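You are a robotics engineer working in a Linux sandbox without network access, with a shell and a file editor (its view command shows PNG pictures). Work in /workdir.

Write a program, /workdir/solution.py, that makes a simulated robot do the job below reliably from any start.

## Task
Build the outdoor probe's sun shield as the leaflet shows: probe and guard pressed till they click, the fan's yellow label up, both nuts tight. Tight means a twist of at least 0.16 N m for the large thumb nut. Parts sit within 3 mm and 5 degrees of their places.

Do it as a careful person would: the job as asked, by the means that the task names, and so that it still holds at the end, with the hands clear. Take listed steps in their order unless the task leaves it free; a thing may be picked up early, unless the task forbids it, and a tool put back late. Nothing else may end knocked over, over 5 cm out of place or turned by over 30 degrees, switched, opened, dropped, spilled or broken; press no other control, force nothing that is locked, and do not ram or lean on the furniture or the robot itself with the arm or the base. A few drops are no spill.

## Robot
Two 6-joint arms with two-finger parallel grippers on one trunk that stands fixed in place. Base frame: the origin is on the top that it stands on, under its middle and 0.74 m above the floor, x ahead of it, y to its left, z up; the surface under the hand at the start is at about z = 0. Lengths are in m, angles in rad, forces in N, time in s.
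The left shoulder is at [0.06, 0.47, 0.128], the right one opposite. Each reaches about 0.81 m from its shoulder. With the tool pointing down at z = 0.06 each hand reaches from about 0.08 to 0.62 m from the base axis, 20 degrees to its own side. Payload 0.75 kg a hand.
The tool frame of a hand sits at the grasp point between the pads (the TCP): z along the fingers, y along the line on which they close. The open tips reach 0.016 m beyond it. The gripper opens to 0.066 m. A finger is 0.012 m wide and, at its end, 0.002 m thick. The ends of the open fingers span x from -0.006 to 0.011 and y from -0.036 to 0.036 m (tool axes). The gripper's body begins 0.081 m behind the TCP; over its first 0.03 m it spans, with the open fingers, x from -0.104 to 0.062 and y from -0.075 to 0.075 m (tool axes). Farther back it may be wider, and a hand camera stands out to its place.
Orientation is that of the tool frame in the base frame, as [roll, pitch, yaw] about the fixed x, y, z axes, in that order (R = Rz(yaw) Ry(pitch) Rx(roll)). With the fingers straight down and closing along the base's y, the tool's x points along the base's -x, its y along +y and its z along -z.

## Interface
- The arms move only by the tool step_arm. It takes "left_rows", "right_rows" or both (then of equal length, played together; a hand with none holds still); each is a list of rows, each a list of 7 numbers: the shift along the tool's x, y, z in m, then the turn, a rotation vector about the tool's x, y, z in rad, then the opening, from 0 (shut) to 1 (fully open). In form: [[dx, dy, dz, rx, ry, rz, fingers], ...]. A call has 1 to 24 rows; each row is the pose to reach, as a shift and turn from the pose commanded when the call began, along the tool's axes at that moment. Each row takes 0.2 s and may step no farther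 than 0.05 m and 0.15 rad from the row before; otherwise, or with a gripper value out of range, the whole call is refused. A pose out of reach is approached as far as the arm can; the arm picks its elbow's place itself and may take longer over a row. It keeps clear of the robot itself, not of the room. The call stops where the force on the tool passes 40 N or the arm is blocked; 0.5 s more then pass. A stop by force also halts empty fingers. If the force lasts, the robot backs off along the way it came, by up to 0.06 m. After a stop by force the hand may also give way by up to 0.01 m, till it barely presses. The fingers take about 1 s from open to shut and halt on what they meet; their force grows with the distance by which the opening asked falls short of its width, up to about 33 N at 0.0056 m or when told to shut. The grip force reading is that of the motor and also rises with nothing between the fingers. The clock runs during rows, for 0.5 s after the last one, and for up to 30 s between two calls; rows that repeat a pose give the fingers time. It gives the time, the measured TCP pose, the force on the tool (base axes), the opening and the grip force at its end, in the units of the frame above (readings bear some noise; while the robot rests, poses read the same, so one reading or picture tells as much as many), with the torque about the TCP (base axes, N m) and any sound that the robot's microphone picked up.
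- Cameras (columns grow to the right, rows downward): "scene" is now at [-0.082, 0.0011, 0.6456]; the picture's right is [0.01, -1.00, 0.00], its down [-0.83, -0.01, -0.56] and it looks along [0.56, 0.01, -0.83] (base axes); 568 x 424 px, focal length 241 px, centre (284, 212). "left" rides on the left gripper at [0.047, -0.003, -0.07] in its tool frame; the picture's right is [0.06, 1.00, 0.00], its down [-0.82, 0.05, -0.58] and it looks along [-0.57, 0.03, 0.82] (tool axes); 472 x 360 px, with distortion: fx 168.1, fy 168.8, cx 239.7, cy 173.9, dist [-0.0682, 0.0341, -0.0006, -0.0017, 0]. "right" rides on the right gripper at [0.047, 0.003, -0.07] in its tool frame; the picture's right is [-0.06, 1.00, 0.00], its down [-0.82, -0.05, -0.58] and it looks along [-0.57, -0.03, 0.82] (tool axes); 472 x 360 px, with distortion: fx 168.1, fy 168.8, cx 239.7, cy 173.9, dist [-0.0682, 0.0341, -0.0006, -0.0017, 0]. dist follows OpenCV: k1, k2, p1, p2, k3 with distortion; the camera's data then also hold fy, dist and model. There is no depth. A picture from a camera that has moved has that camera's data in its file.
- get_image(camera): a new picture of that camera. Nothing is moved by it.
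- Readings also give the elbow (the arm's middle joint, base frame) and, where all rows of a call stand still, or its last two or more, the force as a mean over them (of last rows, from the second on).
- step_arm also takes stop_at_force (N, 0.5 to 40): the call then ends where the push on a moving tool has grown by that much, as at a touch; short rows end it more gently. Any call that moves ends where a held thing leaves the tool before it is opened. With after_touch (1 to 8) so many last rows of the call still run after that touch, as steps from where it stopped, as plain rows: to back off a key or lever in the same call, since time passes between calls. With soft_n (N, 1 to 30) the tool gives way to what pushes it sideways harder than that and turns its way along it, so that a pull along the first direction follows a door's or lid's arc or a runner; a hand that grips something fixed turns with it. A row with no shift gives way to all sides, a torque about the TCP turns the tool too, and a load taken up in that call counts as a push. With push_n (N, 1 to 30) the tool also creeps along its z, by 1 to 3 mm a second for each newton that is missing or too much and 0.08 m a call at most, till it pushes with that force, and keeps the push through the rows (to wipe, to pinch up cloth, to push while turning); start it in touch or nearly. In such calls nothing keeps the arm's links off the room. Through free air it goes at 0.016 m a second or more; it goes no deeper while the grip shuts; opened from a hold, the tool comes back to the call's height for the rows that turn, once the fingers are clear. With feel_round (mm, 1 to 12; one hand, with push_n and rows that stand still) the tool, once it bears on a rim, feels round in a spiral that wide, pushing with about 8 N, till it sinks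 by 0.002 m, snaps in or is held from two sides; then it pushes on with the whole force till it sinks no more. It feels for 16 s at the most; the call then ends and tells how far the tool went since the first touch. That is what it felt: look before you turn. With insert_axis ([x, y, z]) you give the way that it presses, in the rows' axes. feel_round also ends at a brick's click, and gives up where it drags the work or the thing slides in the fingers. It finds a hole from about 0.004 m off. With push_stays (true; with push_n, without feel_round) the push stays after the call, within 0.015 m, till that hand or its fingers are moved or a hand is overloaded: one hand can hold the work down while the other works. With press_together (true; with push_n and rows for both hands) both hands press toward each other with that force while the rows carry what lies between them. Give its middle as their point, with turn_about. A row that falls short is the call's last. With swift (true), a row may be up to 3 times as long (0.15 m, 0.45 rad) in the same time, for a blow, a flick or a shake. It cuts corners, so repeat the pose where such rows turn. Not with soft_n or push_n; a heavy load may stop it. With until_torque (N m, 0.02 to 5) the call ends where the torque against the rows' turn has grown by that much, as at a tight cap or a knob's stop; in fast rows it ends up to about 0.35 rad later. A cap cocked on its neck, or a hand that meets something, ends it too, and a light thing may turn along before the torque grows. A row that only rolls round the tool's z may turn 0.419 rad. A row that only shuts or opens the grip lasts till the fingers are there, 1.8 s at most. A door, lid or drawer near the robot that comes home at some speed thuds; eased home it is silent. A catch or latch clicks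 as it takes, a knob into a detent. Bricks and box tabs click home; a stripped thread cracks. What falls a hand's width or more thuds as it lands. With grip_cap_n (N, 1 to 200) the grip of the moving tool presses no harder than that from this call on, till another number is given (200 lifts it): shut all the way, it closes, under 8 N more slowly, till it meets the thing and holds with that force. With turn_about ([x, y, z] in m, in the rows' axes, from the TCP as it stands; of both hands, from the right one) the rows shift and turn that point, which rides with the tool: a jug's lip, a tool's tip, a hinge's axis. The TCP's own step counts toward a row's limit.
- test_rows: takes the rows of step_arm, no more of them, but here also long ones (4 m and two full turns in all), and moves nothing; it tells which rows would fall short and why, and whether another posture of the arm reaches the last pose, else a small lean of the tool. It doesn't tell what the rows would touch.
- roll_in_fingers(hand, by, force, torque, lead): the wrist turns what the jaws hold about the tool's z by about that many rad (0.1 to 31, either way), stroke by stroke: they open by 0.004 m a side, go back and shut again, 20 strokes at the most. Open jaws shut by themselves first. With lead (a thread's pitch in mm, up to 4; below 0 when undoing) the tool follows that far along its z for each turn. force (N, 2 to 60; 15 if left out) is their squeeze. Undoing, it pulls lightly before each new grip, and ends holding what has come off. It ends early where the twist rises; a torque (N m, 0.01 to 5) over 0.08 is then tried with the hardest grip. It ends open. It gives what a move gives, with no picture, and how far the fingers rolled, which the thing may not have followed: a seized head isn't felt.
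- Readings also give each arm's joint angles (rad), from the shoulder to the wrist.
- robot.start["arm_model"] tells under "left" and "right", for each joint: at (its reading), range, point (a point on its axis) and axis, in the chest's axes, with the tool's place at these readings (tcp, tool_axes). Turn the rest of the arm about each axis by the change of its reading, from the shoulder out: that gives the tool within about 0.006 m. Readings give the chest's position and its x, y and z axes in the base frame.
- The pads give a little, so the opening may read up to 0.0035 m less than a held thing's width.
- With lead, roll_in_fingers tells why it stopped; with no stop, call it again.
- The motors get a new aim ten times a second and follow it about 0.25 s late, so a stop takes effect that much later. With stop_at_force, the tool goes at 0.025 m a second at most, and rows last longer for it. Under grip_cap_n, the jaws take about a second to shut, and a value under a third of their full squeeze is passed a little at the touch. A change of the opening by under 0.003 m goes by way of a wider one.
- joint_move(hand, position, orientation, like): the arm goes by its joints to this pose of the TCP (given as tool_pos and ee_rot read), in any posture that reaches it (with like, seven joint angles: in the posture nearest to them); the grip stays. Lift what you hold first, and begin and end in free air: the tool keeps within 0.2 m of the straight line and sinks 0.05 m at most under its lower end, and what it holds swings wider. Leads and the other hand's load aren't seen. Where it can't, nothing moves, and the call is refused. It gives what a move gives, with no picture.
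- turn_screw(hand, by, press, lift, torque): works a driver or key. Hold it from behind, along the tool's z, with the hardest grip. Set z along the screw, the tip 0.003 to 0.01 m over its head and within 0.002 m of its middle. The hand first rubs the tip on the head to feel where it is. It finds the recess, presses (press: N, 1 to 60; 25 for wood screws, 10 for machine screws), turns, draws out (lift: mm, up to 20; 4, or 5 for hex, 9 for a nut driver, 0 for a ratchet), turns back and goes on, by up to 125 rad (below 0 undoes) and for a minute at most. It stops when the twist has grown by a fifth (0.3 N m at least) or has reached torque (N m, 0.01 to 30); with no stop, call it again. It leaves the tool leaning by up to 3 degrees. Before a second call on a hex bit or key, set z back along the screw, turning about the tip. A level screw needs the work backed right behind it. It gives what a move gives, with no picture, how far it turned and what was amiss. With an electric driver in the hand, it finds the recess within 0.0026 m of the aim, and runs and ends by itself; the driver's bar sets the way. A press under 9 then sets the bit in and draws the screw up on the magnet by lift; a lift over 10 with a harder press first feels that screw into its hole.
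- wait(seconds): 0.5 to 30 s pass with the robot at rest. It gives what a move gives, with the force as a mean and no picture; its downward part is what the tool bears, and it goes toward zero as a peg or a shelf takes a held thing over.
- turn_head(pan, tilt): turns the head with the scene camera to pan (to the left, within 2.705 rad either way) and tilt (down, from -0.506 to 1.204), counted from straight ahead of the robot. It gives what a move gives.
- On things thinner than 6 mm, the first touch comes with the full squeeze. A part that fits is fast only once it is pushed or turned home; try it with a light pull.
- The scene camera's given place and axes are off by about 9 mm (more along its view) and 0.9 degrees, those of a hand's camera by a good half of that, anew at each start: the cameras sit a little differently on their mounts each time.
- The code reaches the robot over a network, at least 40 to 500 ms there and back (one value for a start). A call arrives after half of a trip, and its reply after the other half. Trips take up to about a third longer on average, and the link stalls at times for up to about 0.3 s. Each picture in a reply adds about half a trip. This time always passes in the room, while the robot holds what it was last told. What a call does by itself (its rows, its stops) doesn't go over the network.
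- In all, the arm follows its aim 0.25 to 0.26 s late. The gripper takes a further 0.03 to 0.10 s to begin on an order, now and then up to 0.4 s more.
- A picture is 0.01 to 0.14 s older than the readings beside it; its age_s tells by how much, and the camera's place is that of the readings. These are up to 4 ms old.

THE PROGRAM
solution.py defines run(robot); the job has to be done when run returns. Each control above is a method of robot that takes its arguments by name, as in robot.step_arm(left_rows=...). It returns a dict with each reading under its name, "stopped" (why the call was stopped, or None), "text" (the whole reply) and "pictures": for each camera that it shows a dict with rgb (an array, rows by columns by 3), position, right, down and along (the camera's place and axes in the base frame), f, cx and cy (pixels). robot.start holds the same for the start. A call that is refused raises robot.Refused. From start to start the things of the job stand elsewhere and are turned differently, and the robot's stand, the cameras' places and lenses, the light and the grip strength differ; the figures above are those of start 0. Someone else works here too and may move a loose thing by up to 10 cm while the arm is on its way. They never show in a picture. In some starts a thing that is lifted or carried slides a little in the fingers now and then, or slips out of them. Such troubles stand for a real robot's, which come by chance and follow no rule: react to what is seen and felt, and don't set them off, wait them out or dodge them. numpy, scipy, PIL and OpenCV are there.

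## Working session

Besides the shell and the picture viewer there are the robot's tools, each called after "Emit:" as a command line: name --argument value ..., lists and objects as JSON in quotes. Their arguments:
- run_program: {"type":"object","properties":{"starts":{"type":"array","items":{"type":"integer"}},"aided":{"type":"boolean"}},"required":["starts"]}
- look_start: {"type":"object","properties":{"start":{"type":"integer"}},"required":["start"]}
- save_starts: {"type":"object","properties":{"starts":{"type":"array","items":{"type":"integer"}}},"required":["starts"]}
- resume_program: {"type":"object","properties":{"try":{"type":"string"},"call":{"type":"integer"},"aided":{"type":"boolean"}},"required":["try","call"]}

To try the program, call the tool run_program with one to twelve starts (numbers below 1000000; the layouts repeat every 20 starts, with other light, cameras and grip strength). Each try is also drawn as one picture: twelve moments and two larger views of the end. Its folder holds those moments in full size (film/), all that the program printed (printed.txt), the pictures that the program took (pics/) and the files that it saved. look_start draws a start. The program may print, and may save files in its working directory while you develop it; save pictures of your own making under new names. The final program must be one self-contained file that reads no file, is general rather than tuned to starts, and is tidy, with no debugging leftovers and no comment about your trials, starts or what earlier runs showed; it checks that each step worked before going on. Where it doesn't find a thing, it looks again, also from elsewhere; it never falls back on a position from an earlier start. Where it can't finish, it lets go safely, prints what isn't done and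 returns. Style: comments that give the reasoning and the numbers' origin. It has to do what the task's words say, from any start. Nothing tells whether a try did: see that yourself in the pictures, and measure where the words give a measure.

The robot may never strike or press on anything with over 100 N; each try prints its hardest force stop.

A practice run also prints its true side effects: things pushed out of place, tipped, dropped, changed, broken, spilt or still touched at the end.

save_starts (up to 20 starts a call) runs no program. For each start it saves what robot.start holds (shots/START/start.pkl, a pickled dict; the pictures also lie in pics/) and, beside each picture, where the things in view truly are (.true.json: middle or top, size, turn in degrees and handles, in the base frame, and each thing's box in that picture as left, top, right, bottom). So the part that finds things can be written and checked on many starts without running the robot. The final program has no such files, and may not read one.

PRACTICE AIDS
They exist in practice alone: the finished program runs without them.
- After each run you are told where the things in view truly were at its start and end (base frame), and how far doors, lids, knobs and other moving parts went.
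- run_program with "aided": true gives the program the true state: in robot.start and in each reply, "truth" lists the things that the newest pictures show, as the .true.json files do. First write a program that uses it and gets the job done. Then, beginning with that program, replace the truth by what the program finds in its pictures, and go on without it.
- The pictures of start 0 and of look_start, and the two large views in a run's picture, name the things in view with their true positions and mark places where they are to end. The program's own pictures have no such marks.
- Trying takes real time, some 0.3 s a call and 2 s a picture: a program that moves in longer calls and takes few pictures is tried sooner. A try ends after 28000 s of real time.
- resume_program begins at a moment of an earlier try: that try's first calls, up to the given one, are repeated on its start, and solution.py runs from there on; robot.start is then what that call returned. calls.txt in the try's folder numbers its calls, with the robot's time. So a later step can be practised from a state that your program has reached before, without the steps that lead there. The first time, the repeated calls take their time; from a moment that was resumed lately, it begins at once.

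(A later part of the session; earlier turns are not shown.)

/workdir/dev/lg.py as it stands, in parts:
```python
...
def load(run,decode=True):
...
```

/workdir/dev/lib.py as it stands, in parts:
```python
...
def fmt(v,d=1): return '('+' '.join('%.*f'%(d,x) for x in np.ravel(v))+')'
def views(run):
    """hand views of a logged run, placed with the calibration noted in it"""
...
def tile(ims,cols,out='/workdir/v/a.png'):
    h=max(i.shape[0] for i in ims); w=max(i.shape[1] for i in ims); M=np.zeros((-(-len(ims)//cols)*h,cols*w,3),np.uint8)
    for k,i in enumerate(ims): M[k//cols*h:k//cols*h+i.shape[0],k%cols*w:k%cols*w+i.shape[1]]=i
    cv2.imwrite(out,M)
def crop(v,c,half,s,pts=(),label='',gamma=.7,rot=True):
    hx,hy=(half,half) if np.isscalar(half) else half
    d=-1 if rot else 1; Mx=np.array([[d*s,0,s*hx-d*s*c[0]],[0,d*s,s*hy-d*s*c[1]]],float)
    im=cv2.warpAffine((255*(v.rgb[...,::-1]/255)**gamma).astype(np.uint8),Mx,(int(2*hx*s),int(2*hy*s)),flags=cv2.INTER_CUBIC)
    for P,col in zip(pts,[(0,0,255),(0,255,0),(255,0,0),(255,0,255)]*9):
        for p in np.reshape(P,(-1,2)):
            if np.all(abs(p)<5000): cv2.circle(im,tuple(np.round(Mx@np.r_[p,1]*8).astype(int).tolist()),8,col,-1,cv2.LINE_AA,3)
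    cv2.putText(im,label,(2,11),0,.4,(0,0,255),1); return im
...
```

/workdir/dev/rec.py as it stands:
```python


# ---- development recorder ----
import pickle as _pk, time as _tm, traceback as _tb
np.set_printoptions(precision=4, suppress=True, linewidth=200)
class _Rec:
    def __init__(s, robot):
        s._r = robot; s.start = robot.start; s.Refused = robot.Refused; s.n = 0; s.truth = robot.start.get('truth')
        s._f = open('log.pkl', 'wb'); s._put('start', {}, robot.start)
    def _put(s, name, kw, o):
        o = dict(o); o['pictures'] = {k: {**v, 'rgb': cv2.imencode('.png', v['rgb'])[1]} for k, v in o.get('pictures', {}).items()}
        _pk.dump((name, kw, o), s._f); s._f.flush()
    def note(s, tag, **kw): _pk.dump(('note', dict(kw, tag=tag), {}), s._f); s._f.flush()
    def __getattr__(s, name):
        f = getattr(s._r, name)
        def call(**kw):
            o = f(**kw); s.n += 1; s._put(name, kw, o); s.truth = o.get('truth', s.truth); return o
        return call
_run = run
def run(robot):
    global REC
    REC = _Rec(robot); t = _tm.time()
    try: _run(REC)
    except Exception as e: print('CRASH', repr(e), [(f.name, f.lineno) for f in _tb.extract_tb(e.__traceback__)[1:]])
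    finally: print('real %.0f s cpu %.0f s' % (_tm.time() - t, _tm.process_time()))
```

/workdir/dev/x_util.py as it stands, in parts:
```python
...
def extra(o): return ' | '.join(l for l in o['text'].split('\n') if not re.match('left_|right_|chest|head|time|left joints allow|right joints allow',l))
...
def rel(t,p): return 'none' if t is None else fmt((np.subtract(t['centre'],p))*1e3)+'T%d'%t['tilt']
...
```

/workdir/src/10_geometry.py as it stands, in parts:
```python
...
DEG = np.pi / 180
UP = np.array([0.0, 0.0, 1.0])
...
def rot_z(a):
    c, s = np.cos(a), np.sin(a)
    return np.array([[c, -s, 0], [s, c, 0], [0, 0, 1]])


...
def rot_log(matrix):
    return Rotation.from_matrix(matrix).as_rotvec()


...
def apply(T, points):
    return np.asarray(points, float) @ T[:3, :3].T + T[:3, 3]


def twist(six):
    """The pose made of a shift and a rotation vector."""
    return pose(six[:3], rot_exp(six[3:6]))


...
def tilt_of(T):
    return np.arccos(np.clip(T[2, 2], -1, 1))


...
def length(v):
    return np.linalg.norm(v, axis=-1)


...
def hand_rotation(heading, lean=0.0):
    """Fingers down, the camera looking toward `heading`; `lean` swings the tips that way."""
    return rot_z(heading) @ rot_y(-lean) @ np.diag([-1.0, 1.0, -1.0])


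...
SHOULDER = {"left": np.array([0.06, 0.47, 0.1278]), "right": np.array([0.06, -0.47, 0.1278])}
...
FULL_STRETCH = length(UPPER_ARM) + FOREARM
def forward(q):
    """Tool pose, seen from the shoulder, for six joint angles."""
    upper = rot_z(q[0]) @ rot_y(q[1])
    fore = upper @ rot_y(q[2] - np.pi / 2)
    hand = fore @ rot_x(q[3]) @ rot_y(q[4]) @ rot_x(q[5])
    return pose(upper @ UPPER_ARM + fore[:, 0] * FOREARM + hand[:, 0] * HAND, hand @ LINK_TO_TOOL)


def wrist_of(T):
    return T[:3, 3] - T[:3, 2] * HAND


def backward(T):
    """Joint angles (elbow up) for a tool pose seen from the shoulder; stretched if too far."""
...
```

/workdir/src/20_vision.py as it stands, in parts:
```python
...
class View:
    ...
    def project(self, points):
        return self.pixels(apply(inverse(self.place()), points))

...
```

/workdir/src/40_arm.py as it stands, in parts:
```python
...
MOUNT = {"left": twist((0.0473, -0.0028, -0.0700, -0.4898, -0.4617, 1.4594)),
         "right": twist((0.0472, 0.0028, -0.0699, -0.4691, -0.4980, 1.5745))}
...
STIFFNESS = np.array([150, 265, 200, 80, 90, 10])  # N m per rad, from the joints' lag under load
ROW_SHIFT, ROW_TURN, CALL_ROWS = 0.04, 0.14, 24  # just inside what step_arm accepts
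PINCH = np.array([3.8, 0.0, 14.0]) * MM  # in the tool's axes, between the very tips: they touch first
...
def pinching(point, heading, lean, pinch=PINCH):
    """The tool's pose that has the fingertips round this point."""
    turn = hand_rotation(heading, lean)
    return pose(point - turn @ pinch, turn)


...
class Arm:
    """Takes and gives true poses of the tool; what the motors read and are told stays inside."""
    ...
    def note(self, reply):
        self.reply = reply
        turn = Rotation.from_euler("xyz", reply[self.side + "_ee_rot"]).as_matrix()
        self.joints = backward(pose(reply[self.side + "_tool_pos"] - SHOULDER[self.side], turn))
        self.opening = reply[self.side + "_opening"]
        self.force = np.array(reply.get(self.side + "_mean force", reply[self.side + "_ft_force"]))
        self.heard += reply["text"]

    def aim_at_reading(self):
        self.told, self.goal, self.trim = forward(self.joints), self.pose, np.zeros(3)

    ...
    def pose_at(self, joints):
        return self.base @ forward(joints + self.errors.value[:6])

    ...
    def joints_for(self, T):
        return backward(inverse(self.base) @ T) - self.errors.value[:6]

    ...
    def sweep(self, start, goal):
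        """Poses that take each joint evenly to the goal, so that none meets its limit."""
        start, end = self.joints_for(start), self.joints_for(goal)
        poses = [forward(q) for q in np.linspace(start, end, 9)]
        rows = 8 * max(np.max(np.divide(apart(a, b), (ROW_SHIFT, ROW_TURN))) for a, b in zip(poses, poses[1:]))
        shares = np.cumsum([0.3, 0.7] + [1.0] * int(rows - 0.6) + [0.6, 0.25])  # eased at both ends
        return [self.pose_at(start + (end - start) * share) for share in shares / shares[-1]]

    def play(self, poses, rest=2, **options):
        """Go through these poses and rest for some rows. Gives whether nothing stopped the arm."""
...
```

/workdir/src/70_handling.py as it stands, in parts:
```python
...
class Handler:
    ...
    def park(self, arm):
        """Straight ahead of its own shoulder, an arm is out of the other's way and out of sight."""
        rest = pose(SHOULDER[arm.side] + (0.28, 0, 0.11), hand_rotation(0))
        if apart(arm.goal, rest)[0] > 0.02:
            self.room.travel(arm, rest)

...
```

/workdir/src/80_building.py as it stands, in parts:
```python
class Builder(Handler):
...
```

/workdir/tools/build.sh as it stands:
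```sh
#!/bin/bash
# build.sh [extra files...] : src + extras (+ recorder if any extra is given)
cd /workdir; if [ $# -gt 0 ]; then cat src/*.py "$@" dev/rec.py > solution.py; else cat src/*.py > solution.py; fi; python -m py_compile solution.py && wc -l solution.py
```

Emit:
run_program --starts '[0,5,6]' --aided true

```text
start 0: the program ran to its end; ended at 397 s after 193 calls; force stops 0; side effects: none; picture: runs/014_start0/film.png
truly, at the start (base frame, m): shield foot middle [0.367, 0.107, 0.073], turned -90.0 degrees; louvre ring middle [0.269, 0.362, 0.012], turned 20.0 degrees; short spacer middle [0.4, -0.283, 0.013], turned 159.0 degrees; short spacer middle [0.276, -0.041, 0.013], turned -76.0 degrees; louvre ring middle [0.231, 0.134, 0.007], turned 90.0 degrees; short spacer middle [0.34, -0.149, 0.013], turned -76.0 degrees; louvre ring middle [0.409, 0.444, 0.012], turned -85.0 degrees; short spacer middle [0.422, 0.004, 0.008], turned -77.0 degrees; short spacer middle [0.458, -0.261, 0.013], turned -53.0 degrees; fan deck middle [0.421, 0.305, 0.017], turned -85.0 degrees; small fan middle [0.485, 0.096, 0.01], turned 47.0 degrees; shield roof middle [0.432, -0.083, 0.019], turned -90.0 degrees; long spacer middle [0.37, -0.304, 0.019], turned 140.0 degrees; long spacer middle [0.373, -0.187, 0.024], turned 149.0 degrees; long probe middle [0.178, -0.209, 0.022], turned -161.0 degrees; sintered probe guard middle [0.233, 0.224, 0.018], turned 169.0 degrees
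truly, at the end (base frame, m): shield foot middle [0.367, 0.107, 0.073], turned -90.0 degrees; louvre ring middle [0.367, 0.106, 0.032], turned -90.0 degrees; short spacer middle [0.4, -0.284, 0.013], turned 159.0 degrees; louvre ring middle [0.231, 0.134, 0.007], turned 90.0 degrees; short spacer middle [0.34, -0.15, 0.013], turned -76.0 degrees; louvre ring middle [0.367, 0.107, 0.05], turned -90.0 degrees; short spacer middle [0.458, -0.263, 0.013], turned -53.0 degrees; fan deck middle [0.421, 0.305, 0.017], turned -85.0 degrees; small fan middle [0.485, 0.096, 0.01], turned 47.0 degrees; shield roof middle [0.433, -0.085, 0.019], turned -90.0 degrees; long spacer middle [0.37, -0.304, 0.019], turned 140.0 degrees; long spacer middle [0.373, -0.188, 0.024], turned 149.0 degrees; long probe middle [0.367, 0.107, 0.042], turned -76.0 degrees; sintered probe guard middle [0.367, 0.107, 0.058], turned -150.0 degrees; large thumb nut middle [0.098, -0.157, 0.007], turned 95.0 degrees; large thumb nut middle [0.242, 0.039, 0.007], turned -136.0 degrees
18 0.8044354838709677
probe 0.86 0.66 hold (-0.4 0.1 -1.2) (-0.5 0.4 0.3) stk (0.4 -0.1) (-0.0 0.8 2.5) (0.8 0.3 -4.6) True
   (0.5 -0.1 0.9) F(-2.5 2.7 7.5) False
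     6 (0.5 -0.1 0.7) F(-1.2 -0.5 6.8) heard: snap after 0.88 (-0.7 -0.0) 0.1 true (0.0 -0.1 1.0)T1 foot (0.0 -0.1 0.0)T0
probe g 0.77 0.76 hold (0.0 -0.2 -0.2) (-0.2 0.3 0.0) stk (0.6 0.1) (0.0 -0.2 1.3) (1.1 -0.3 -4.9) True
   (0.3 -0.4 3.3) F(0.1 -0.5 2.1) False
     6 (-1.0 -0.3 1.6) F(0.1 -1.2 4.5) heard: snap after 0.88 (-0.3 -0.0) 0.1 true (-1.2 -0.2 1.5)T1 foot (-0.2 -0.2 0.0)T0
louvre  0.81 0.00 hold (0.7 0.9 0.0) (-0.1 0.1 -0.2) stk (0.0 0.0) (0.0 0.0 1.6) (-0.7 -0.2 -6.9) True
   False (0.7 -0.8 38.8) F(0.3 0.1 1.8) after 0.93 (-0.1 -0.4) 1.3 true (-0.1 -0.9 1.0)T0 foot (-0.1 0.1 0.0)T0
short s 0.82 0.89 hold (-0.3 -0.1 -0.2) (0.0 0.4 -0.0) stk (0.4 0.5) (1.0 0.2 2.7) (-0.6 -0.9 -3.3) True
   True (-0.8 -0.5 14.9) F(-1.7 0.9 2.7) after 0.92 (-0.6 -0.4) 0.3 true (-1.0 1.1 1.0)T0 foot (0.1 0.1 0.0)T0
short s 0.87 0.76 hold (0.3 -0.2 0.0) (0.1 0.3 -0.0) stk (0.5 0.1) (0.2 1.2 2.6) (-0.0 0.1 -4.5) True
   True (0.5 -0.3 14.8) F(-2.5 2.3 3.5) after 0.89 (-0.5 -0.3) 1.8 true (1.3 0.3 1.0)T0 foot (0.1 0.3 0.0)T0
louvre  0.93 0.00 hold (-2.2 -0.8 -0.3) (-0.5 -0.0 2.1) stk (0.0 0.0) (0.3 0.3 1.4) (0.8 0.3 -3.2) True
   True (2.8 -1.8 19.8) F(1.1 -1.3 2.4) after 0.95 (-0.1 0.4) 0.8 true (0.2 -0.1 -0.0)T0 foot (0.2 -0.1 0.0)T0
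SETBACK the fingers do not get round the short spacer
SETBACK the fingers do not get round the short spacer
SETBACK the fingers do not get round the short spacer
CRASH AttributeError("'NoneType' object has no attribute 'kind'") [('run', 1194), ('put_on', 1078), ('measure_hold', 956)]
real 423 s cpu 10 s

start 5: the program ran to its end; ended at 838 s after 418 calls; force stops 0; side effects: none; picture: runs/014_start5/film.png
truly, at the start (base frame, m): shield foot middle [0.378, 0.105, 0.073], turned -89.0 degrees; louvre ring middle [0.262, 0.444, 0.012], turned -83.0 degrees; short spacer middle [0.134, -0.089, 0.008], turned 27.0 degrees; short spacer middle [0.335, -0.021, 0.013], turned 175.0 degrees; louvre ring middle [0.28, 0.305, 0.012], turned -83.0 degrees; short spacer middle [0.152, -0.195, 0.008], turned -132.0 degrees; short spacer middle [0.196, -0.053, 0.008], turned 26.0 degrees; louvre ring middle [0.401, 0.461, 0.012], turned -83.0 degrees; short spacer middle [0.269, 0.193, 0.008], turned -50.0 degrees; short spacer middle [0.5, 0.026, 0.008], turned 2.0 degrees; fan deck middle [0.419, 0.322, 0.017], turned -83.0 degrees; small fan middle [0.42, -0.218, 0.015], turned -94.0 degrees; shield roof middle [0.432, -0.083, 0.019], turned -90.0 degrees; long spacer middle [0.47, 0.107, 0.019], turned 129.0 degrees; long spacer middle [0.281, -0.111, 0.024], turned 34.0 degrees; long probe middle [0.5, 0.072, 0.022], turned -5.0 degrees
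truly, at the end (base frame, m): shield foot middle [0.379, 0.107, 0.073], turned -88.0 degrees; louvre ring middle [0.379, 0.107, 0.032], turned -88.0 degrees; louvre ring middle [0.379, 0.108, 0.05], turned -88.0 degrees; louvre ring middle [0.379, 0.107, 0.068], turned -89.0 degrees; fan deck middle [0.38, 0.108, 0.092], turned -89.0 degrees; shield roof middle [0.379, 0.106, 0.136], turned -90.0 degrees; large thumb nut middle [0.341, -0.275, 0.012], turned -52.0 degrees; large thumb nut middle [0.279, -0.266, 0.012], turned -103.0 degrees; green t-shirt middle [0.307, -0.488, 0.039], its own corners (two of the hem, then the upper outer ends) [[0.388, -0.492, 0.006], [0.312, -0.511, 0.005], [0.291, -0.39, 0.005], [0.368, -0.561, 0.007]], the middle of its top edge [0.215, -0.435, 0.006], 17% lying open; washing basket middle [0.422, -0.478, 0.043], turned -90.0 degrees; orange t-shirt middle [0.514, -0.459, 0.039], its own corners (two of the hem, then the upper outer ends) [[0.49, -0.399, 0.005], [0.537, -0.45, 0.005], [0.504, -0.566, 0.005], [0.476, -0.483, 0.005]], the middle of its top edge [0.493, -0.475, 0.081], 17% lying open; sun shield leaflet middle [0.63, 0.11, 0.133], turned -91.0 degrees; green parts board middle [0.366, -0.151, 0.008], turned -90.0 degrees; green parts board middle [0.34, 0.383, 0.005], turned -83.0 degrees
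rue
   True (0.0 -0.2 20.4) F(-0.3 0.9 3.1) after 0.95 (-0.2 -0.4) 0.7 true (-0.1 -0.6 -0.0)T0 foot (-0.1 0.4 0.0)T0
short s 0.72 0.73 hold (-1.7 0.1 -0.7) (-0.2 -0.8 0.2) stk (0.2 0.3) (-0.5 0.9 2.2) (1.0 0.7 1.6) False
short s 0.86 0.78 hold (-0.5 -0.1 0.8) (0.1 -0.1 -0.1) stk (0.2 0.3) (-0.2 -0.2 2.2) (-0.1 -0.3 -4.0) True
   True (-1.5 -0.4 4.0) F(-1.7 1.2 2.7) after 0.96 (-0.3 -0.6) 1.0 true (-0.9 0.4 0.0)T0 foot (-0.2 0.4 0.0)T0
short s 0.87 0.70 hold (0.0 -0.0 -0.5) (-0.3 0.4 0.1) stk (0.0 0.1) (-0.1 0.2 1.6) (-0.1 0.4 -6.1) True
   True (-0.1 -6.1 -0.4) F(1.6 -3.1 3.1) after 0.90 (-0.1 1.4) 2.0 true (-1.8 -1.0 -0.0)T0 foot (-0.1 -1.0 0.0)T0
louvre  0.91 0.00 hold (-1.0 -0.8 0.0) (-0.3 -0.0 0.9) stk (0.0 0.0) (0.1 -0.3 1.7) (0.3 0.5 -6.0) True
   True (0.9 0.2 5.7) F(0.5 -0.7 1.7) after 0.97 (0.1 -0.2) 1.2 true (-0.2 0.2 -0.0)T0 foot (-0.2 -0.8 0.0)T0
short s 0.85 0.76 hold (-0.0 0.1 0.0) (-0.2 0.2 0.1) stk (-0.2 0.0) (0.1 -0.2 2.5) (0.4 0.3 -4.0) True
   True (0.4 -0.4 5.5) F(-0.1 -0.4 2.2) after 0.96 (0.5 -0.1) 0.4 true (-0.4 -0.7 -1.0)T0 foot (-0.5 -0.7 0.0)T0
short s 0.83 0.92 hold (0.2 0.0 -0.2) (-0.2 0.2 0.1) stk (-0.3 0.4) (0.1 -0.1 2.1) (0.7 -0.1 -5.2) True
   True (0.6 -0.4 5.0) F(0.9 -0.7 2.2) after 0.92 (-0.1 -0.3) 0.9 true (-0.0 -0.8 -1.0)T0 foot (-0.1 -0.8 0.0)T0
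fan dec 0.69 0.00 hold (0.2 0.0 0.2) (0.2 -0.3 0.0) stk (0.0 0.0) (-0.1 -0.3 1.1) (0.5 0.2 -4.3) True
   True (0.3 -0.1 -0.7) F(0.1 0.4 3.2) after 0.96 (-0.0 -0.7) 1.3 true (-0.0 -0.1 -1.0)T0 foot (-0.0 -0.1 0.0)T0
fan 0.59 0.67 hold (-0.4 -0.1 1.2) (0.2 1.8 0.5) stk (0.2 -0.0) (-1.0 0.1 2.2) (0.5 0.6 -3.5) True
   True (0.6 0.3 -0.1) F(2.6 -3.0 1.1) after 0.94 (-0.2 0.8) 2.0 true (-0.0 0.1 -2.0)T0 foot (-0.0 -0.9 0.0)T0
long sp 0.92 0.85 hold (-0.0 0.0 -0.3) (-0.3 -0.6 0.1) stk (0.1 1.1) (0.4 0.4 2.6) (0.6 -0.0 -6.3) True
   True (0.6 -0.5 10.1) F(0.5 -1.3 2.4) after 0.97 (0.1 -0.7) 1.3 true (1.5 -0.3 -2.0)T0 foot (-0.2 -1.3 0.0)T0
long sp 0.85 0.75 hold (0.8 0.0 -0.4) (-0.3 0.3 0.2) stk (0.3 1.3) (-0.8 0.2 1.2) (2.1 0.2 0.4) False
long sp 0.85 0.81 hold (0.2 -0.1 -0.3) (0.0 -0.3 -0.0) stk (0.3 0.2) (-0.4 0.1 2.6) (1.4 -0.4 -3.3) True
   True (-0.6 -1.2 0.8) F(0.8 -0.5 2.0) after 0.96 (-0.2 -1.4) 2.1 true (-1.8 -0.5 -2.0)T0 foot (-0.6 -0.5 0.0)T0
roof 0.85 0.00 hold (-0.3 -0.1 0.2) (0.1 -1.2 0.2) stk (0.0 0.0) (-0.8 0.5 1.6) (0.6 -0.2 -7.0) True
   True (-0.0 -1.3 0.8) F(-1.0 1.1 5.8) after 0.84 (-0.0 -1.5) 4.4 true (-0.6 0.1 -0.0)T2 foot (-0.6 1.1 0.0)T0
real 1140 s cpu 21 s

start 6: the program ran to its end; ended at 712 s after 378 calls; force stops 3, the hardest at 44 N; side effects: sh short01 is still touched; picture: runs/014_start6/film.png
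truly, at the start (base frame, m): shield foot middle [0.253, 0.107, 0.073], turned -7.0 degrees; louvre ring middle [0.302, 0.432, 0.012], turned -90.0 degrees; short spacer middle [0.481, -0.303, 0.008], turned 68.0 degrees; short spacer middle [0.547, -0.165, 0.008], turned -69.0 degrees; louvre ring middle [0.302, 0.292, 0.012], turned -90.0 degrees; short spacer middle [0.253, -0.03, 0.013], turned 143.0 degrees; short spacer middle [0.27, -0.194, 0.013], turned 58.0 degrees; louvre ring middle [0.442, 0.431, 0.012], turned -90.0 degrees; short spacer middle [0.43, 0.007, 0.008], turned 172.0 degrees; short spacer middle [0.167, -0.281, 0.008], turned -166.0 degrees; fan deck middle [0.442, 0.291, 0.017], turned -90.0 degrees; small fan middle [0.343, -0.218, 0.015], turned 18.0 degrees; shield roof middle [0.432, -0.083, 0.019], turned -90.0 degrees; long spacer middle [0.45, 0.045, 0.019], turned -3.0 degrees; long spacer middle [0.385, -0.279, 0.024], turned -93.0 degrees; long probe middle [0.233, -0.146, 0.027], turned -96.0 degrees
truly, at the end (base frame, m): shield foot middle [0.255, 0.108, 0.073], turned -5.0 degrees; louvre ring middle [0.254, 0.107, 0.032], turned -5.0 degrees; short spacer middle [0.213, 0.133, 0.173], turned -168.0 degrees; louvre ring middle [0.254, 0.107, 0.05], turned -5.0 degrees; short spacer middle [0.351, -0.254, 0.011], turned 11.0 degrees; louvre ring middle [0.257, 0.098, 0.119], turned 11.0 degrees; short spacer middle [0.217, 0.111, 0.065], turned -86.0 degrees; fan deck middle [0.443, 0.292, 0.017], turned -90.0 degrees; small fan middle [0.342, -0.215, 0.015], turned 15.0 degrees; shield roof middle [0.43, -0.083, 0.019], turned -90.0 degrees; long spacer middle [0.45, 0.045, 0.019], turned -3.0 degrees; long spacer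 middle [0.375, -0.304, 0.011], turned 15.0 degrees; long probe middle [0.254, 0.108, 0.042], turned -111.0 degrees; sintered probe guard middle [0.254, 0.108, 0.058], turned -6.0 degrees; large thumb nut middle [0.405, 0.202, 0.007], turned -122.0 degrees; large thumb nut middle [0.36, 0.082, 0.007], turned -63.0 degrees
er 0.82 (0.1 0.1) 1.0 true (0.0 -0.4 1.0)T0 foot (-0.2 0.6 0.0)T0
short s 0.26 0.80 hold (4.1 0.4 5.3) (-0.1 1.6 0.2) stk (0.4 0.2) (-0.8 -1.0 2.0) (2.4 -1.6 -0.3) False
short s 0.82 0.81 hold (2.7 -0.1 0.8) (-0.0 2.4 -0.1) stk (0.1 0.1) (-0.1 0.8 1.5) (3.1 0.6 -2.6) False
short s 0.77 0.79 hold (1.0 -0.1 -1.3) (0.1 2.2 -0.2) stk (0.2 -0.2) (0.5 -0.4 2.3) (0.2 -0.5 -5.0) True
   True (2.2 -1.7 9.9) F(-0.9 -0.2 2.1) after 0.77 (-0.9 -0.2) 0.6 true (-0.1 1.7 1.0)T0 foot (0.1 0.5 0.0)T0
louvre  0.85 0.00 hold (-0.5 -0.9 0.0) (-0.1 -0.0 0.4) stk (0.0 0.0) (-0.2 0.4 1.8) (-0.1 -0.3 -4.1) True
   True (0.7 -0.3 19.3) F(0.4 0.3 2.1) after 0.85 (1.1 0.1) 3.3 true (-0.0 0.4 -0.0)T0 foot (-1.0 0.4 0.0)T0
SETBACK the fingers do not get round the short spacer
short s 0.17 0.79 hold (0.1 0.2 -1.2) (-0.3 1.4 0.2) stk (0.1 0.4) (-0.4 0.3 2.7) (0.3 0.6 -3.8) True
   False (10.8 -12.0 57.1) F(-0.9 4.2 30.9) after 0.83 (-1.6 -0.5) 4.5 true (-0.4 -1.4 -18.0)T0 foot (0.5 0.5 0.0)T0
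short s 0.90 0.80 hold (0.0 -0.2 0.2) (0.1 0.3 -0.0) stk (0.8 0.4) (-0.2 -0.4 1.8) (0.4 0.7 -5.5) True
   True (1.0 -0.1 5.6) F(-1.5 3.0 3.6) after 0.83 (-1.0 -0.7) 2.3 true (0.6 2.0 0.0)T0 foot (0.7 0.8 0.0)T0
louvre  0.82 0.00 hold (-1.1 -0.9 0.0) (-0.4 -0.2 1.3) stk (0.0 0.0) (-0.1 -1.1 1.7) (0.8 -0.4 -5.0) True
   False (-0.3 0.0 31.2) F(-3.6 5.2 24.9) after 0.20 (2.0 -1.5) 3.4 true (-2.3 1.3 -19.0)T0 foot (-1.3 2.3 0.0)T0
short s 0.90 0.19 hold (-0.0 0.1 0.1) (-0.1 -0.0 0.1) stk (1.5 0.9) (-0.4 0.2 1.5) (4.3 -0.0 -1.3) False
short s 0.84 0.24 hold (0.9 -0.1 -0.8) (0.1 7.8 -0.1) stk (0.0 -0.5) (0.9 -0.6 2.2) (2.2 -0.2 -0.4) False
short s 0.81 0.19 hold (0.1 0.0 -0.3) (0.0 0.2 -0.0) stk (1.2 0.2) (0.5 -0.1 2.1) (2.4 0.8 -6.4) True
   False (5.8 -5.6 24.1) F(1.4 -0.5 13.8) after 0.19 (-0.8 2.1) 3.0 true (-76.5 11.1 -19.0)T0 foot (-1.2 0.6 0.0)T0
SETBACK the arm was stopped on its way
short s 0.84 0.38 hold (-0.0 0.0 0.1) (0.1 0.4 -0.1) stk (-1.0 4.6) (0.4 -0.8 5.0) (1.3 -1.0 4.6) False
short s 0.77 0.35 hold (0.1 0.0 -0.2) (0.1 0.8 -0.1) stk (0.1 1.5) (2.4 -1.0 4.5) (4.6 -1.2 4.0) False
short s 0.77 0.39 hold (0.1 -0.1 -0.8) (0.5 1.8 -0.4) stk (0.2 0.9) (1.8 -1.3 4.4) (3.9 -1.9 4.1) False
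short s 0.84 0.39 hold (0.2 -0.0 -0.3) (0.1 2.0 -0.1) stk (-0.6 2.1) (1.4 -0.8 3.7) (3.2 -1.3 3.5) False
short s 0.81 0.37 hold (0.1 -0.0 -0.1) (-0.1 0.4 0.1) stk (-0.7 1.5) (1.8 -0.0 2.5) (2.9 -0.5 1.4) False
CRASH Setback('the short spacer does not go on') [('run', 1194), ('put_on', 1096)]
real 851 s cpu 20 s
```

View /workdir/runs/014_start6/film.png

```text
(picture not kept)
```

```bash
cd /workdir; cat > dev/tr.py <<'E'
# tr.py run from to : trace of calls
exec(open('/workdir/dev/lib.py').read())
L=lg.load(sys.argv[1],False); a,b=int(sys.argv[2]),int(sys.argv[3])
class R: start=L[0][2]
A={s:Arm(R,s) for s in MOUNT}; n=0
for name,kw,o in L[1:]:
    if name=='note':
        if kw['tag']=='cal': A[kw['side']].errors.value=kw['errors'].copy(); A[kw['side']].mount.change.value=kw['mount'].copy()
        elif a<=n<=b and len(sys.argv)<5: print('   note',kw['tag'],kw.get('kind',''))
        continue
    n+=1
    if 'left_tool_pos' in o:
        for x in A.values(): x.note(o)
    if not a<=n<=b: continue
    if len(sys.argv)>4 and not o.get('stopped'): continue
    s=kw.get('hand') or ('left' if 'left_rows' in kw else 'right' if 'right_rows' in kw else None)
    if s:
        x=A[s]; T=x.pose
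        print(n,'%.0f'%o['time_s'],s[0],len(kw.get(s+'_rows',[])),fmt(apply(T,PINCH)*1e3),'h%.0f l%.0f'%(np.arctan2(-T[0,1],T[1,1])/DEG,180-tilt_of(T)/DEG),'o%.1f'%(x.opening*1e3),'F',fmt(x.force,0),'Tz%.2f'%o[s+'_ft_torque'][2],extra(o)[:200])
    else: print(n,name,list(kw.values()))
E
grep -n -B1 SETBACK runs/014_start6/printed.txt | cut -c1-60; ls runs/014_start6/ck* runs/014_start0/ck* | cut -d/ -f2,3 | tr '\n' ' '; python dev/tr.py 014_start6 0 999 s; python dev/tr.py 014_start0 138 152
```

```text
18-   True (0.7 -0.3 19.3) F(0.4 0.3 2.1) after 0.85 (1.1 0.
19:SETBACK the fingers do not get round the short spacer
--
29-   False (5.8 -5.6 24.1) F(1.4 -0.5 13.8) after 0.19 (-0.
30:SETBACK the arm was stopped on its way
014_start0/ck_115.1_0.3508_58_2.pkl 014_start0/ck_158.2_0.3528_78_3.pkl 014_start0/ck_201.1_0.3507_99_4.pkl 014_start0/ck_248.1_0.3519_122_5.pkl 014_start0/ck_293.8_0.3509_144_6.pkl 014_start0/ck_30.6_0.3527_14_0.pkl 014_start0/ck_73.0_0.3517_35_1.pkl 014_start6/ck_106.0_0.2536_58_2.pkl 014_start6/ck_149.2_0.2535_80_3.pkl 014_start6/ck_189.4_0.2535_101_4.pkl 014_start6/ck_265.1_0.2538_142_5.pkl 014_start6/ck_29.5_0.2453_14_0.pkl 014_start6/ck_306.4_0.2528_164_6.pkl 014_start6/ck_373.3_0.2547_199_7.pkl 014_start6/ck_455.6_0.2534_239_8.pkl 014_start6/ck_495.5_0.2491_260_9.pkl 014_start6/ck_609.7_0.2578_317_10.pkl 014_start6/ck_67.7_0.2533_36_1.pkl 193 364 l 15 (294.2 91.7 144.1) h-69 l34 o0.0 F (1 -2 -2) Tz0.01 heard: thud, thud, thud | stopped in row 10 (left hand): the held thing left the tool; the commanded pose is now the measured one
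195 367 l 2 (299.8 84.8 140.9) h-70 l38 o19.1 F (-1 2 -2) Tz0.04 stops so far: 1, the hardest at 44 N | stopped in row 2 (left hand): the force on the tool passed its limit at 44 N (the readings are from after the stop); the commanded pose is now the measured one
256 487 l 2 (251.2 56.4 98.9) h-3 l4 o43.5 F (2 -3 1) Tz-0.05 stops so far: 2, the hardest at 44 N | stopped in row 2 (left hand): the force on the tool passed its limit at 43 N (the readings are from after the stop); the commanded pose is now the measured one
319 619 r 18 (492.8 -297.3 90.7) h-33 l33 o65.5 F (2 -1 3) Tz0.08 stops so far: 3, the hardest at 44 N | stopped in row 17 (right hand): the force on the tool passed its limit at 44 N (the readings are from after the stop); the commanded pose is now the measured one
138 281 l 5 (327.8 104.7 70.1) h-88 l1 o32.7 F (1 -2 2) Tz-0.17 
139 283 l 5 (328.0 104.7 65.6) h-88 l1 o32.7 F (1 -1 2) Tz-0.18 
140 284 l 2 (326.9 105.2 64.3) h-87 l1 o40.5 F (-1 1 1) Tz-0.03 
141 287 l 11 (325.7 106.4 149.3) h-87 l1 o40.5 F (0 -1 -2) Tz0.02 
   note after louvre ring
142 292 l 19 (352.7 106.0 163.7) h1 l12 o65.7 F (4 -6 1) Tz0.02 
143 get_image ['left']
144 wait [0.5]
145 300 l 24 (418.9 5.7 77.9) h-137 l29 o65.7 F (1 -2 2) Tz-0.06 
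146 302 l 5 (422.4 3.0 38.9) h-137 l30 o65.7 F (-5 5 0) Tz0.05 
147 get_image ['left']
148 304 l 5 (423.1 2.4 22.3) h-137 l30 o28.5 F (1 -1 2) Tz-0.05 
149 306 l 4 (422.2 3.7 14.0) h-137 l30 o28.2 F (5 -3 9) Tz-0.05 
150 307 l 5 (422.5 3.4 14.0) h-137 l30 o28.2 F (-4 4 7) Tz-0.01 
151 309 l 2 (423.6 2.0 13.8) h-137 l30 o27.9 F (3 -1 13) Tz-0.03 
152 314 l 24 (411.6 353.1 265.1) h-41 l10 o28.5 F (4 -0 3) Tz0.00 
```

```bash
cd /workdir; cat > /tmp/a.py <<'E'
exec(open('/workdir/dev/lib.py').read())
ims=[]
for run,lo,hi in (('014_start0',147,147),('014_start6',102,130),('014_start6',165,192)):
  for v in views(run):
    if lo<=v.n<=hi:
        c=v.project(apply(v.tool,PINCH)-UP*.015); ims.append(crop(v,c,(60,60),2.4,[],f'{run[-1]} {v.n} {v.arm.side[0]} {v.tag} o{v.opening*1e3:.0f}'))
tile(ims,5)
E
OMP_NUM_THREADS=1 python /tmp/a.py;  python dev/tr.py 014_start6 103 121; python dev/tr.py 014_start6 167 193
```

```text
103 get_image ['left']
104 197 l 5 (428.6 6.4 19.1) h-8 l30 o28.8 F (-1 2 1) Tz-0.03 
105 199 l 6 (428.9 6.0 14.9) h-8 l30 o28.8 F (-1 1 2) Tz0.10 
106 200 l 3 (429.8 5.8 11.2) h-8 l30 o28.8 F (-1 2 2) Tz0.11 
107 201 l 4 (431.2 6.2 10.4) h-8 l30 o28.8 F (-0 -0 2) Tz0.10 
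108 202 l 2 (430.9 6.4 9.6) h-8 l30 o28.5 F (-0 -2 4) Tz0.05 
109 208 l 2 (430.8 4.6 9.7) h-8 l31 o16.8 F (0 -3 4) Tz0.22 
110 214 l 23 (218.1 109.9 178.7) h-66 l31 o11.3 F (1 -2 2) Tz0.04 
   note hover short spacer
111 get_image ['left']
112 216 l 5 (216.1 109.9 165.9) h-66 l31 o11.3 F (2 -3 1) Tz0.01 
113 218 l 6 (214.4 110.4 164.6) h-66 l31 o11.3 F (1 -4 1) Tz-0.01 
114 220 l 5 (214.5 109.8 162.8) h-66 l32 o11.3 F (1 -2 1) Tz0.00 
115 221 l 3 (215.0 108.8 162.1) h-66 l32 o11.3 F (0 -1 4) Tz0.00 
116 222 l 4 (215.3 107.7 162.3) h-66 l33 o11.3 F (-1 -0 9) Tz0.01 
117 224 l 5 (213.6 112.4 173.4) h-66 l31 o11.3 F (0 -1 -3) Tz0.01 
118 226 l 9 (216.0 109.4 187.1) h-66 l32 o11.3 F (0 -1 2) Tz-0.03 
   note hover short spacer
119 get_image ['left']
120 228 l 5 (216.7 109.8 170.1) h-66 l34 o11.3 F (1 -3 1) Tz0.01 
121 230 l 7 (216.5 110.6 166.2) h-67 l34 o11.3 F (1 -3 1) Tz0.04 
167 313 l 5 (268.3 -189.9 17.2) h-77 l35 o28.5 F (1 -4 1) Tz0.01 
168 315 l 9 (268.0 -189.7 15.8) h-77 l35 o28.5 F (1 -2 1) Tz0.02 
169 316 l 2 (268.0 -190.0 15.8) h-77 l35 o28.5 F (1 -2 0) Tz-0.01 
170 317 l 2 (268.5 -190.3 15.8) h-77 l35 o28.5 F (0 -1 1) Tz0.01 
171 318 l 2 (268.5 -190.2 15.6) h-77 l35 o28.5 F (-1 2 1) Tz0.01 
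172 320 l 2 (268.6 -190.6 15.6) h-77 l36 o28.5 F (-1 1 2) Tz0.01 
173 325 l 24 (453.6 247.8 263.7) h-31 l14 o28.5 F (5 -2 3) Tz-0.01 
174 328 l 14 (336.2 469.5 221.8) h0 l1 o28.5 F (4 0 2) Tz0.00 
175 turn_head [1.3, 1.0]
176 get_image ['scene']
177 turn_head [-1.3, 0.8]
178 get_image ['scene']
179 turn_head [0.2, 1.0]
180 get_image ['scene']
181 342 l 24 (293.8 -172.2 80.5) h-75 l28 o65.5 F (-2 7 0) Tz-0.02 
182 344 l 7 (269.7 -192.0 42.0) h-78 l30 o65.5 F (1 -2 2) Tz-0.01 
183 get_image ['left']
184 346 l 5 (268.6 -188.8 10.9) h-78 l29 o28.5 F (3 -9 -0) Tz-0.02 
185 347 l 2 (269.2 -191.9 35.4) h-78 l29 o12.2 F (1 -2 2) Tz0.00 
186 353 l 23 (293.0 98.6 194.7) h-69 l29 o12.2 F (2 -4 1) Tz-0.03 
   note hover short spacer
187 get_image ['left']
188 355 l 6 (291.7 99.6 182.2) h-69 l30 o12.2 F (3 -4 1) Tz-0.02 
189 357 l 7 (291.7 100.3 178.2) h-70 l30 o12.2 F (2 -4 1) Tz-0.01 
190 359 l 5 (291.5 100.1 175.5) h-69 l31 o12.2 F (2 -3 1) Tz-0.01 
191 360 l 3 (291.9 100.2 174.1) h-69 l31 o12.2 F (1 -2 2) Tz-0.01 
192 361 l 4 (292.1 100.1 171.7) h-69 l31 o12.2 F (1 -1 2) Tz-0.02 
193 364 l 15 (294.2 91.7 144.1) h-69 l34 o0.0 F (1 -2 -2) Tz0.01 heard: thud, thud, thud | stopped in row 10 (left hand): the held thing left the tool; the commanded pose is now the measured one
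```

View /workdir/v/a.png

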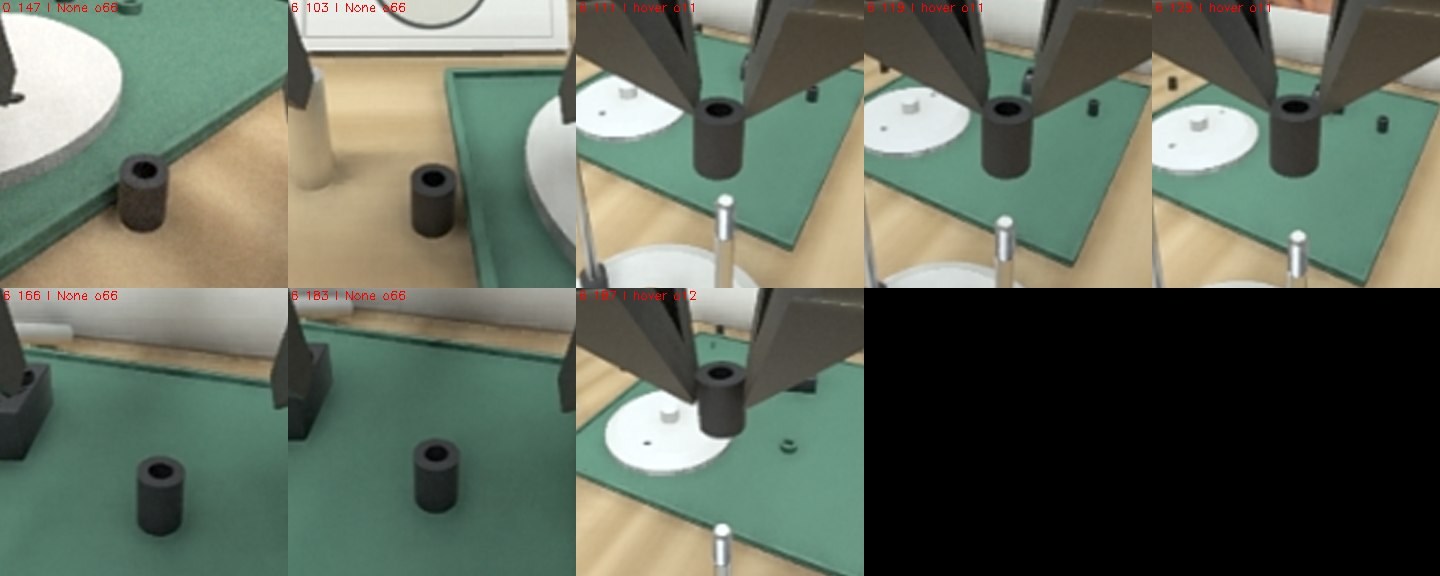

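```bash
cd /workdir; cat > /tmp/a.py <<'E'
exec(open('/workdir/dev/lib.py').read())
import collections
C=collections.Counter()
for run in ('014_start6','014_start5','014_start0'):
  L=lg.load(run,False); n=0
  class R: start=L[0][2]
  A={s:Arm(R,s) for s in MOUNT}
  for name,kw,o in L[1:]:
    if name=='note': continue
    n+=1
    if name!='step_arm': continue
    s='left' if 'left_rows' in kw else 'right'; a=A[s]; a.note(o); a.told=a.told@twist(np.array(kw[s+'_rows'][-1]))
    if o['stopped']: a.aim_at_reading()
    C[re.sub(r'[-\d.]+','#',extra(o))[:150]]+=1
    if run=='014_start6' and 163<=n<=186: print(n,s,fmt(backward(a.told),3),fmt((a.joints-backward(a.told))*1e3,0),'spare %.1f'%((FULL_STRETCH-length(wrist_of(a.told)))*1e3),[l[:150] for l in o['text'].split('\n') if 'allow' in l and s in l])
    if run=='014_start6' and n==167: print(o['text'],o.keys())
for k,v in C.items(): print(v,k)
E
OMP_NUM_THREADS=1 python /tmp/a.py
```

```text
165 left (-1.272 0.928 0.786 -0.038 0.760 0.028) (2 10 -25 14 18 -3) spare 26.2 ["left joints allow a turn about the tool's z of: [2.967, -2.967]"]
167 left (-1.279 0.918 0.870 -0.036 0.685 0.024) (2 21 -24 18 16 -12) spare 34.1 ["left joints allow a turn about the tool's z of: [2.967, -2.967]"]
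time_s: 312.9
left_tool_pos: [0.2581, -0.1934, 0.0346]
left_ee_rot: [-3.129, 0.656, 1.866]
left_ft_force: [1.2, -3.9, 1.0]
left_mean force: [1.34, -4.3, 0.7]
left_ft_torque: [0.11, 0.05, 0.01]
left_opening: 0.0285
left_grip_force: 0.1
left_joint angles: [1.278, 0.941, 0.0, 0.843, 0.019, 0.703, -0.014]
left_elbow: [0.1399, 0.2039, 0.257]
right_tool_pos: [0.336, -0.473, 0.2358]
right_ee_rot: [-3.124, 0.023, -3.091]
right_ft_force: [0.6, -0.6, -0.3]
right_mean force: [0.02, 0.47, -0.12]
right_ft_torque: [0.02, 0.03, -0.02]
right_opening: 0.066
right_grip_force: 0.1
right_joint angles: [0.0, -0.29, 0.0, 1.85, -0.016, 1.559, -0.051]
right_elbow: [0.031, -0.47, 0.433]
left joints allow a turn about the tool's z of: [2.967, -2.967]
chest position: [0.0002, 0.0, 0.128]
chest axes: [[1.0, 0.0, 0.0], [0.0, 1.0, 0.0], [0.0, 0.0, 1.0]]
head pan, tilt: [0.199, 1.002] dict_keys(['stopped', 'text', 'time_s', 'left_tool_pos', 'left_ee_rot', 'left_ft_force', 'left_mean force', 'left_ft_torque', 'left_opening', 'left_grip_force', 'left_joint angles', 'left_elbow', 'right_tool_pos', 'right_ee_rot', 'right_ft_force', 'right_mean force', 'right_ft_torque', 'right_opening', 'right_grip_force', 'right_joint angles', 'right_elbow', "left joints allow a turn about the tool's z of", 'chest position', 'chest axes', 'head pan, tilt', 'truth', 'pictures'])
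168 left (-1.280 0.924 0.870 -0.036 0.680 0.024) (2 17 -22 19 18 -12) spare 34.1 ["left joints allow a turn about the tool's z of: [2.967, -2.967]"]
169 left (-1.280 0.928 0.866 -0.036 0.679 0.024) (2 13 -19 18 18 -10) spare 33.7 ["left joints allow a turn about the tool's z of: [2.967, -2.967]"]
170 left (-1.280 0.930 0.868 -0.036 0.676 0.024) (3 10 -16 18 14 -11) spare 33.8 ["left joints allow a turn about the tool's z of: [2.967, -2.967]"]
171 left (-1.280 0.932 0.869 -0.037 0.673 0.024) (3 8 -17 18 17 -12) spare 34.0 ["left joints allow a turn about the tool's z of: [2.967, -2.967]"]
172 left (-1.280 0.933 0.870 -0.037 0.670 0.025) (3 8 -19 19 17 -12) spare 34.1 ["left joints allow a turn about the tool's z of: [2.967, -2.967]"]
173 left (-0.523 0.121 1.256 0.008 1.468 -0.054) (-2 23 -17 0 2 -3) spare 83.1 ["left joints allow a turn about the tool's z of: [2.967, -2.967]"]
174 left (-0.012 -0.289 1.841 0.027 1.546 -0.086) (9 6 2 -13 1 8) spare 193.6 ["left joints allow a turn about the tool's z of: [3.142, -2.967]"]
181 left (-1.228 0.965 0.544 -0.024 1.089 0.021) (-4 39 -78 11 48 -2) spare 9.1 ["left joints allow a turn about the tool's z of: [2.967, -2.967]"]
182 left (-1.273 1.033 0.542 -0.028 1.004 0.029) (-2 27 -52 16 31 -9) spare 9.0 ["left joints allow a turn about the tool's z of: [2.967, -2.967]"]
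184 left (-1.275 1.027 0.615 -0.029 0.937 0.031) (1 38 -35 8 19 3) spare 13.2 ["left joints allow a turn about the tool's z of: [2.967, -2.967]"]
185 left (-1.276 1.033 0.559 -0.027 0.987 0.027) (3 28 -49 5 29 5) spare 9.9 ["left joints allow a turn about the tool's z of: [2.967, -2.967]"]
186 left (-0.990 -0.074 1.795 -0.106 0.877 0.200) (-2 11 -4 9 1 -1) spare 183.6 ["left joints allow a turn about the tool's z of: [2.793, -3.142]"]
617 
6 heard: snap
1 heard: thud, thud, thud | stopped in row # (left hand): the held thing left the tool; the commanded pose is now the measured one
2 stops so far: #, the hardest at # N | stopped in row # (left hand): the force on the tool passed its limit at # N (the readings are from after the sto
149 stops so far: #, the hardest at # N
1 stops so far: #, the hardest at # N | stopped in row # (right hand): the force on the tool passed its limit at # N (the readings are from after the st
```

```bash
cd /workdir; cat > /tmp/a.py <<'E'
exec(open('/workdir/dev/lib.py').read())
run=sys.argv[1]; lo,hi=int(sys.argv[2]),int(sys.argv[3])
L=lg.load(run,False)
class R: start=L[0][2]
a=Arm(R,'left'); T0=a.told; D=[]; n=0; rel=np.eye(4)
for name,kw,o in L[1:]:
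    if name=='note': continue
    n+=1
    if name!='step_arm' or 'left_rows' not in kw: continue
    if o['stopped']: break
    a.note(o); rows=[rel@twist(np.array(r)) for r in kw['left_rows']]; D.append((n,[rel]+rows,a.joints,a.force,o['time_s'])); rel=rows[-1]
def res(x): return np.array([q-backward(T0@twist(x)@r[-1]) for n,r,q,F,t in D])
x=least_squares(lambda x:(res(x[:6])-x[6:]).ravel()*1e3,np.zeros(12),loss='soft_l1',f_scale=5).x
print(fmt(x*1e3),fmt(rot_log((T0@twist(x[:6]))[:3,:3]@hand_rotation(0).T)*1e3),fmt(res(x[:6]).std(0)*1e3))
E=res(x[:6]); qp=D[0][2]
for (n,r,q,F,t),e in zip(D,E):
    c=[backward(T0@twist(x[:6])@T) for T in r]
    if lo<=n<=hi: print(n,len(r)-1,'dc',fmt(np.clip((c[-1]-c[max(0,len(c)-7)])*1e3,-99,99),0),'dq',fmt(np.clip((q-qp)*1e3,-99,99),0),'err',fmt(e*1e3,0),fmt(F,0))
    qp=q
E
OMP_NUM_THREADS=1 python /tmp/a.py 014_start6 143 186
```

```text
(2.9 -4.1 -8.2 13.5 -15.5 10.2 13.6 10.3 5.0 -0.2 0.8 2.4) (-2.9 -4.4 -13.8) (2.5 7.0 6.0 5.1 4.6 5.9)
143 13 dc (11 51 76 6 -99 5) dq (99 -99 99 99 -99 99) err (15 7 2 -5 -5 7) (0 -1 2)
145 5 dc (1 43 51 0 -94 2) dq (0 49 49 1 -91 -0) err (14 13 -0 -4 -2 4) (0 -0 2)
146 6 dc (0 20 9 0 -29 0) dq (0 16 9 1 -28 -1) err (14 9 0 -3 -1 3) (0 -1 2)
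147 4 dc (-0 9 4 0 -13 -0) dq (-1 11 3 2 -13 -3) err (14 11 -1 -1 -0 1) (0 -0 2)
148 4 dc (-1 4 2 0 -6 -1) dq (1 6 0 0 -7 0) err (15 13 -3 -1 -0 2) (0 -0 2)
149 2 dc (-1 -2 2 0 0 -1) dq (-2 -0 6 -1 -4 -1) err (14 15 2 -2 -5 2) (1 -2 7)
150 24 dc (-30 51 4 1 -55 -99) dq (-99 99 -99 17 99 -99) err (14 7 3 0 5 5) (1 -0 2)
152 4 dc (-2 -3 57 -1 -55 -9) dq (-1 0 62 -1 -65 -11) err (14 10 8 0 -5 3) (0 -1 2)
153 7 dc (0 2 14 0 -16 -0) dq (-0 1 13 0 -11 -2) err (15 12 6 0 -4 3) (1 -2 1)
154 4 dc (-1 -0 5 0 -5 -1) dq (-1 0 6 1 -4 -1) err (15 13 7 1 -3 2) (1 -2 1)
155 5 dc (-0 3 10 0 -13 -1) dq (-1 -1 11 0 -15 -1) err (15 9 7 2 -4 2) (1 -1 2)
156 4 dc (0 2 9 0 -11 -0) dq (-1 1 8 -1 -9 1) err (14 8 6 1 -1 3) (-0 0 2)
157 12 dc (1 25 44 0 -69 -1) dq (1 55 99 0 -99 -4) err (14 10 3 -0 3 1) (0 0 2)
158 5 dc (0 6 9 0 -15 -0) dq (0 6 8 0 -14 -1) err (14 10 3 0 3 1) (0 1 2)
159 4 dc (0 4 5 0 -9 -0) dq (1 5 5 1 -11 4) err (14 11 3 1 1 5) (0 0 2)
160 2 dc (-0 -1 -1 -0 2 0) dq (-0 0 0 -0 2 -0) err (14 13 4 1 0 5) (0 3 0)
161 11 dc (-1 -32 -99 -0 99 2) dq (-0 -59 -99 -2 99 5) err (16 28 26 -0 -13 6) (0 -0 -2)
162 19 dc (10 -13 87 -12 -85 99) dq (99 -99 99 -99 -99 99) err (12 21 5 1 -1 0) (2 -3 2)
165 17 dc (-5 39 34 -2 -84 -9) dq (-99 99 -99 72 -99 -99) err (14 11 7 0 2 1) (1 -1 2)
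167 5 dc (-7 -11 88 2 -77 -5) dq (-8 2 85 6 -77 -13) err (13 24 4 4 2 -7) (1 -4 1)
168 9 dc (0 7 8 -1 -14 1) dq (-1 1 3 1 -3 -0) err (13 20 7 5 4 -7) (1 -2 1)
169 2 dc (-0 5 -4 0 -0 -0) dq (0 1 -1 -2 -1 2) err (13 16 10 3 4 -5) (1 -2 0)
170 2 dc (0 2 2 -0 -3 0) dq (0 -1 4 0 -7 -1) err (13 13 12 4 0 -6) (0 -1 1)
171 2 dc (0 2 2 -0 -3 0) dq (0 -0 1 -0 -1 0) err (14 12 12 4 3 -6) (-1 2 1)
172 2 dc (0 1 1 -0 -3 0) dq (-0 1 -1 -0 -2 0) err (13 11 9 4 3 -7) (-1 1 2)
173 24 dc (99 -99 99 4 93 -20) dq (99 -99 99 26 99 -69) err (8 35 -4 4 -2 -1) (5 -2 3)
174 14 dc (49 -42 99 1 -53 -2) dq (99 -99 99 5 77 -21) err (13 17 6 0 0 2) (4 0 2)
181 24 dc (-99 99 -99 -7 -99 29) dq (-99 99 -99 -26 -99 97) err (8 28 -21 0 19 -0) (-2 7 0)
182 7 dc (-12 33 39 -2 -77 5) dq (-43 57 24 1 -99 1) err (9 15 6 4 2 -7) (1 -2 2)
184 5 dc (-1 -13 84 -1 -72 2) dq (2 4 90 -9 -78 14) err (12 32 11 -4 -4 5) (3 -9 -0)
185 2 dc (-1 10 -64 2 54 -4) dq (0 -3 -70 -1 60 -3) err (14 18 5 -7 2 7) (1 -2 2)
186 23 dc (31 -82 99 -15 -99 29) dq (99 -99 99 -74 -99 99) err (13 22 7 -0 -0 8) (2 -4 1)
```

```bash
cd /workdir; cat > dev/x_id.py <<'E'

def run(robot):
    b=Builder(robot); a=b.left; b.park(b.right)
    for r,lean,z in ((.5,30,.17),(.55,0,.16)):
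        T=pinching(np.r_[SHOULDER['left'][:2],0]+rot_z(-.65)@(r,0,z),-.65,lean*DEG)
        a.play(a.sweep(a.goal,T))
        a.note(robot.joint_move(hand='left',position=T[:3,3].tolist(),orientation=Rotation.from_matrix(T[:3,:3]).as_euler('xyz').tolist()))
        a.told=forward(a.joints_for(T)); q0=a.joints_for(T); q=q0.copy()
        for j in ((0,1,2,3,4,5) if lean else (1,2,4)):
            out=[]
            for d in (30,3,3,-5,-8,-12,-20,-3,5,7):
                q[j]+=d*1e-3; a.play([a.pose_at(q)],rest=1); out.append((a.joints-q)[j]*1e3)
            print(lean,j,fmt(out,0),fmt((a.joints-q)*1e3,0))
E
tools/build.sh dev/x_util.py dev/x_id.py
```

```text
1203 solution.py
```

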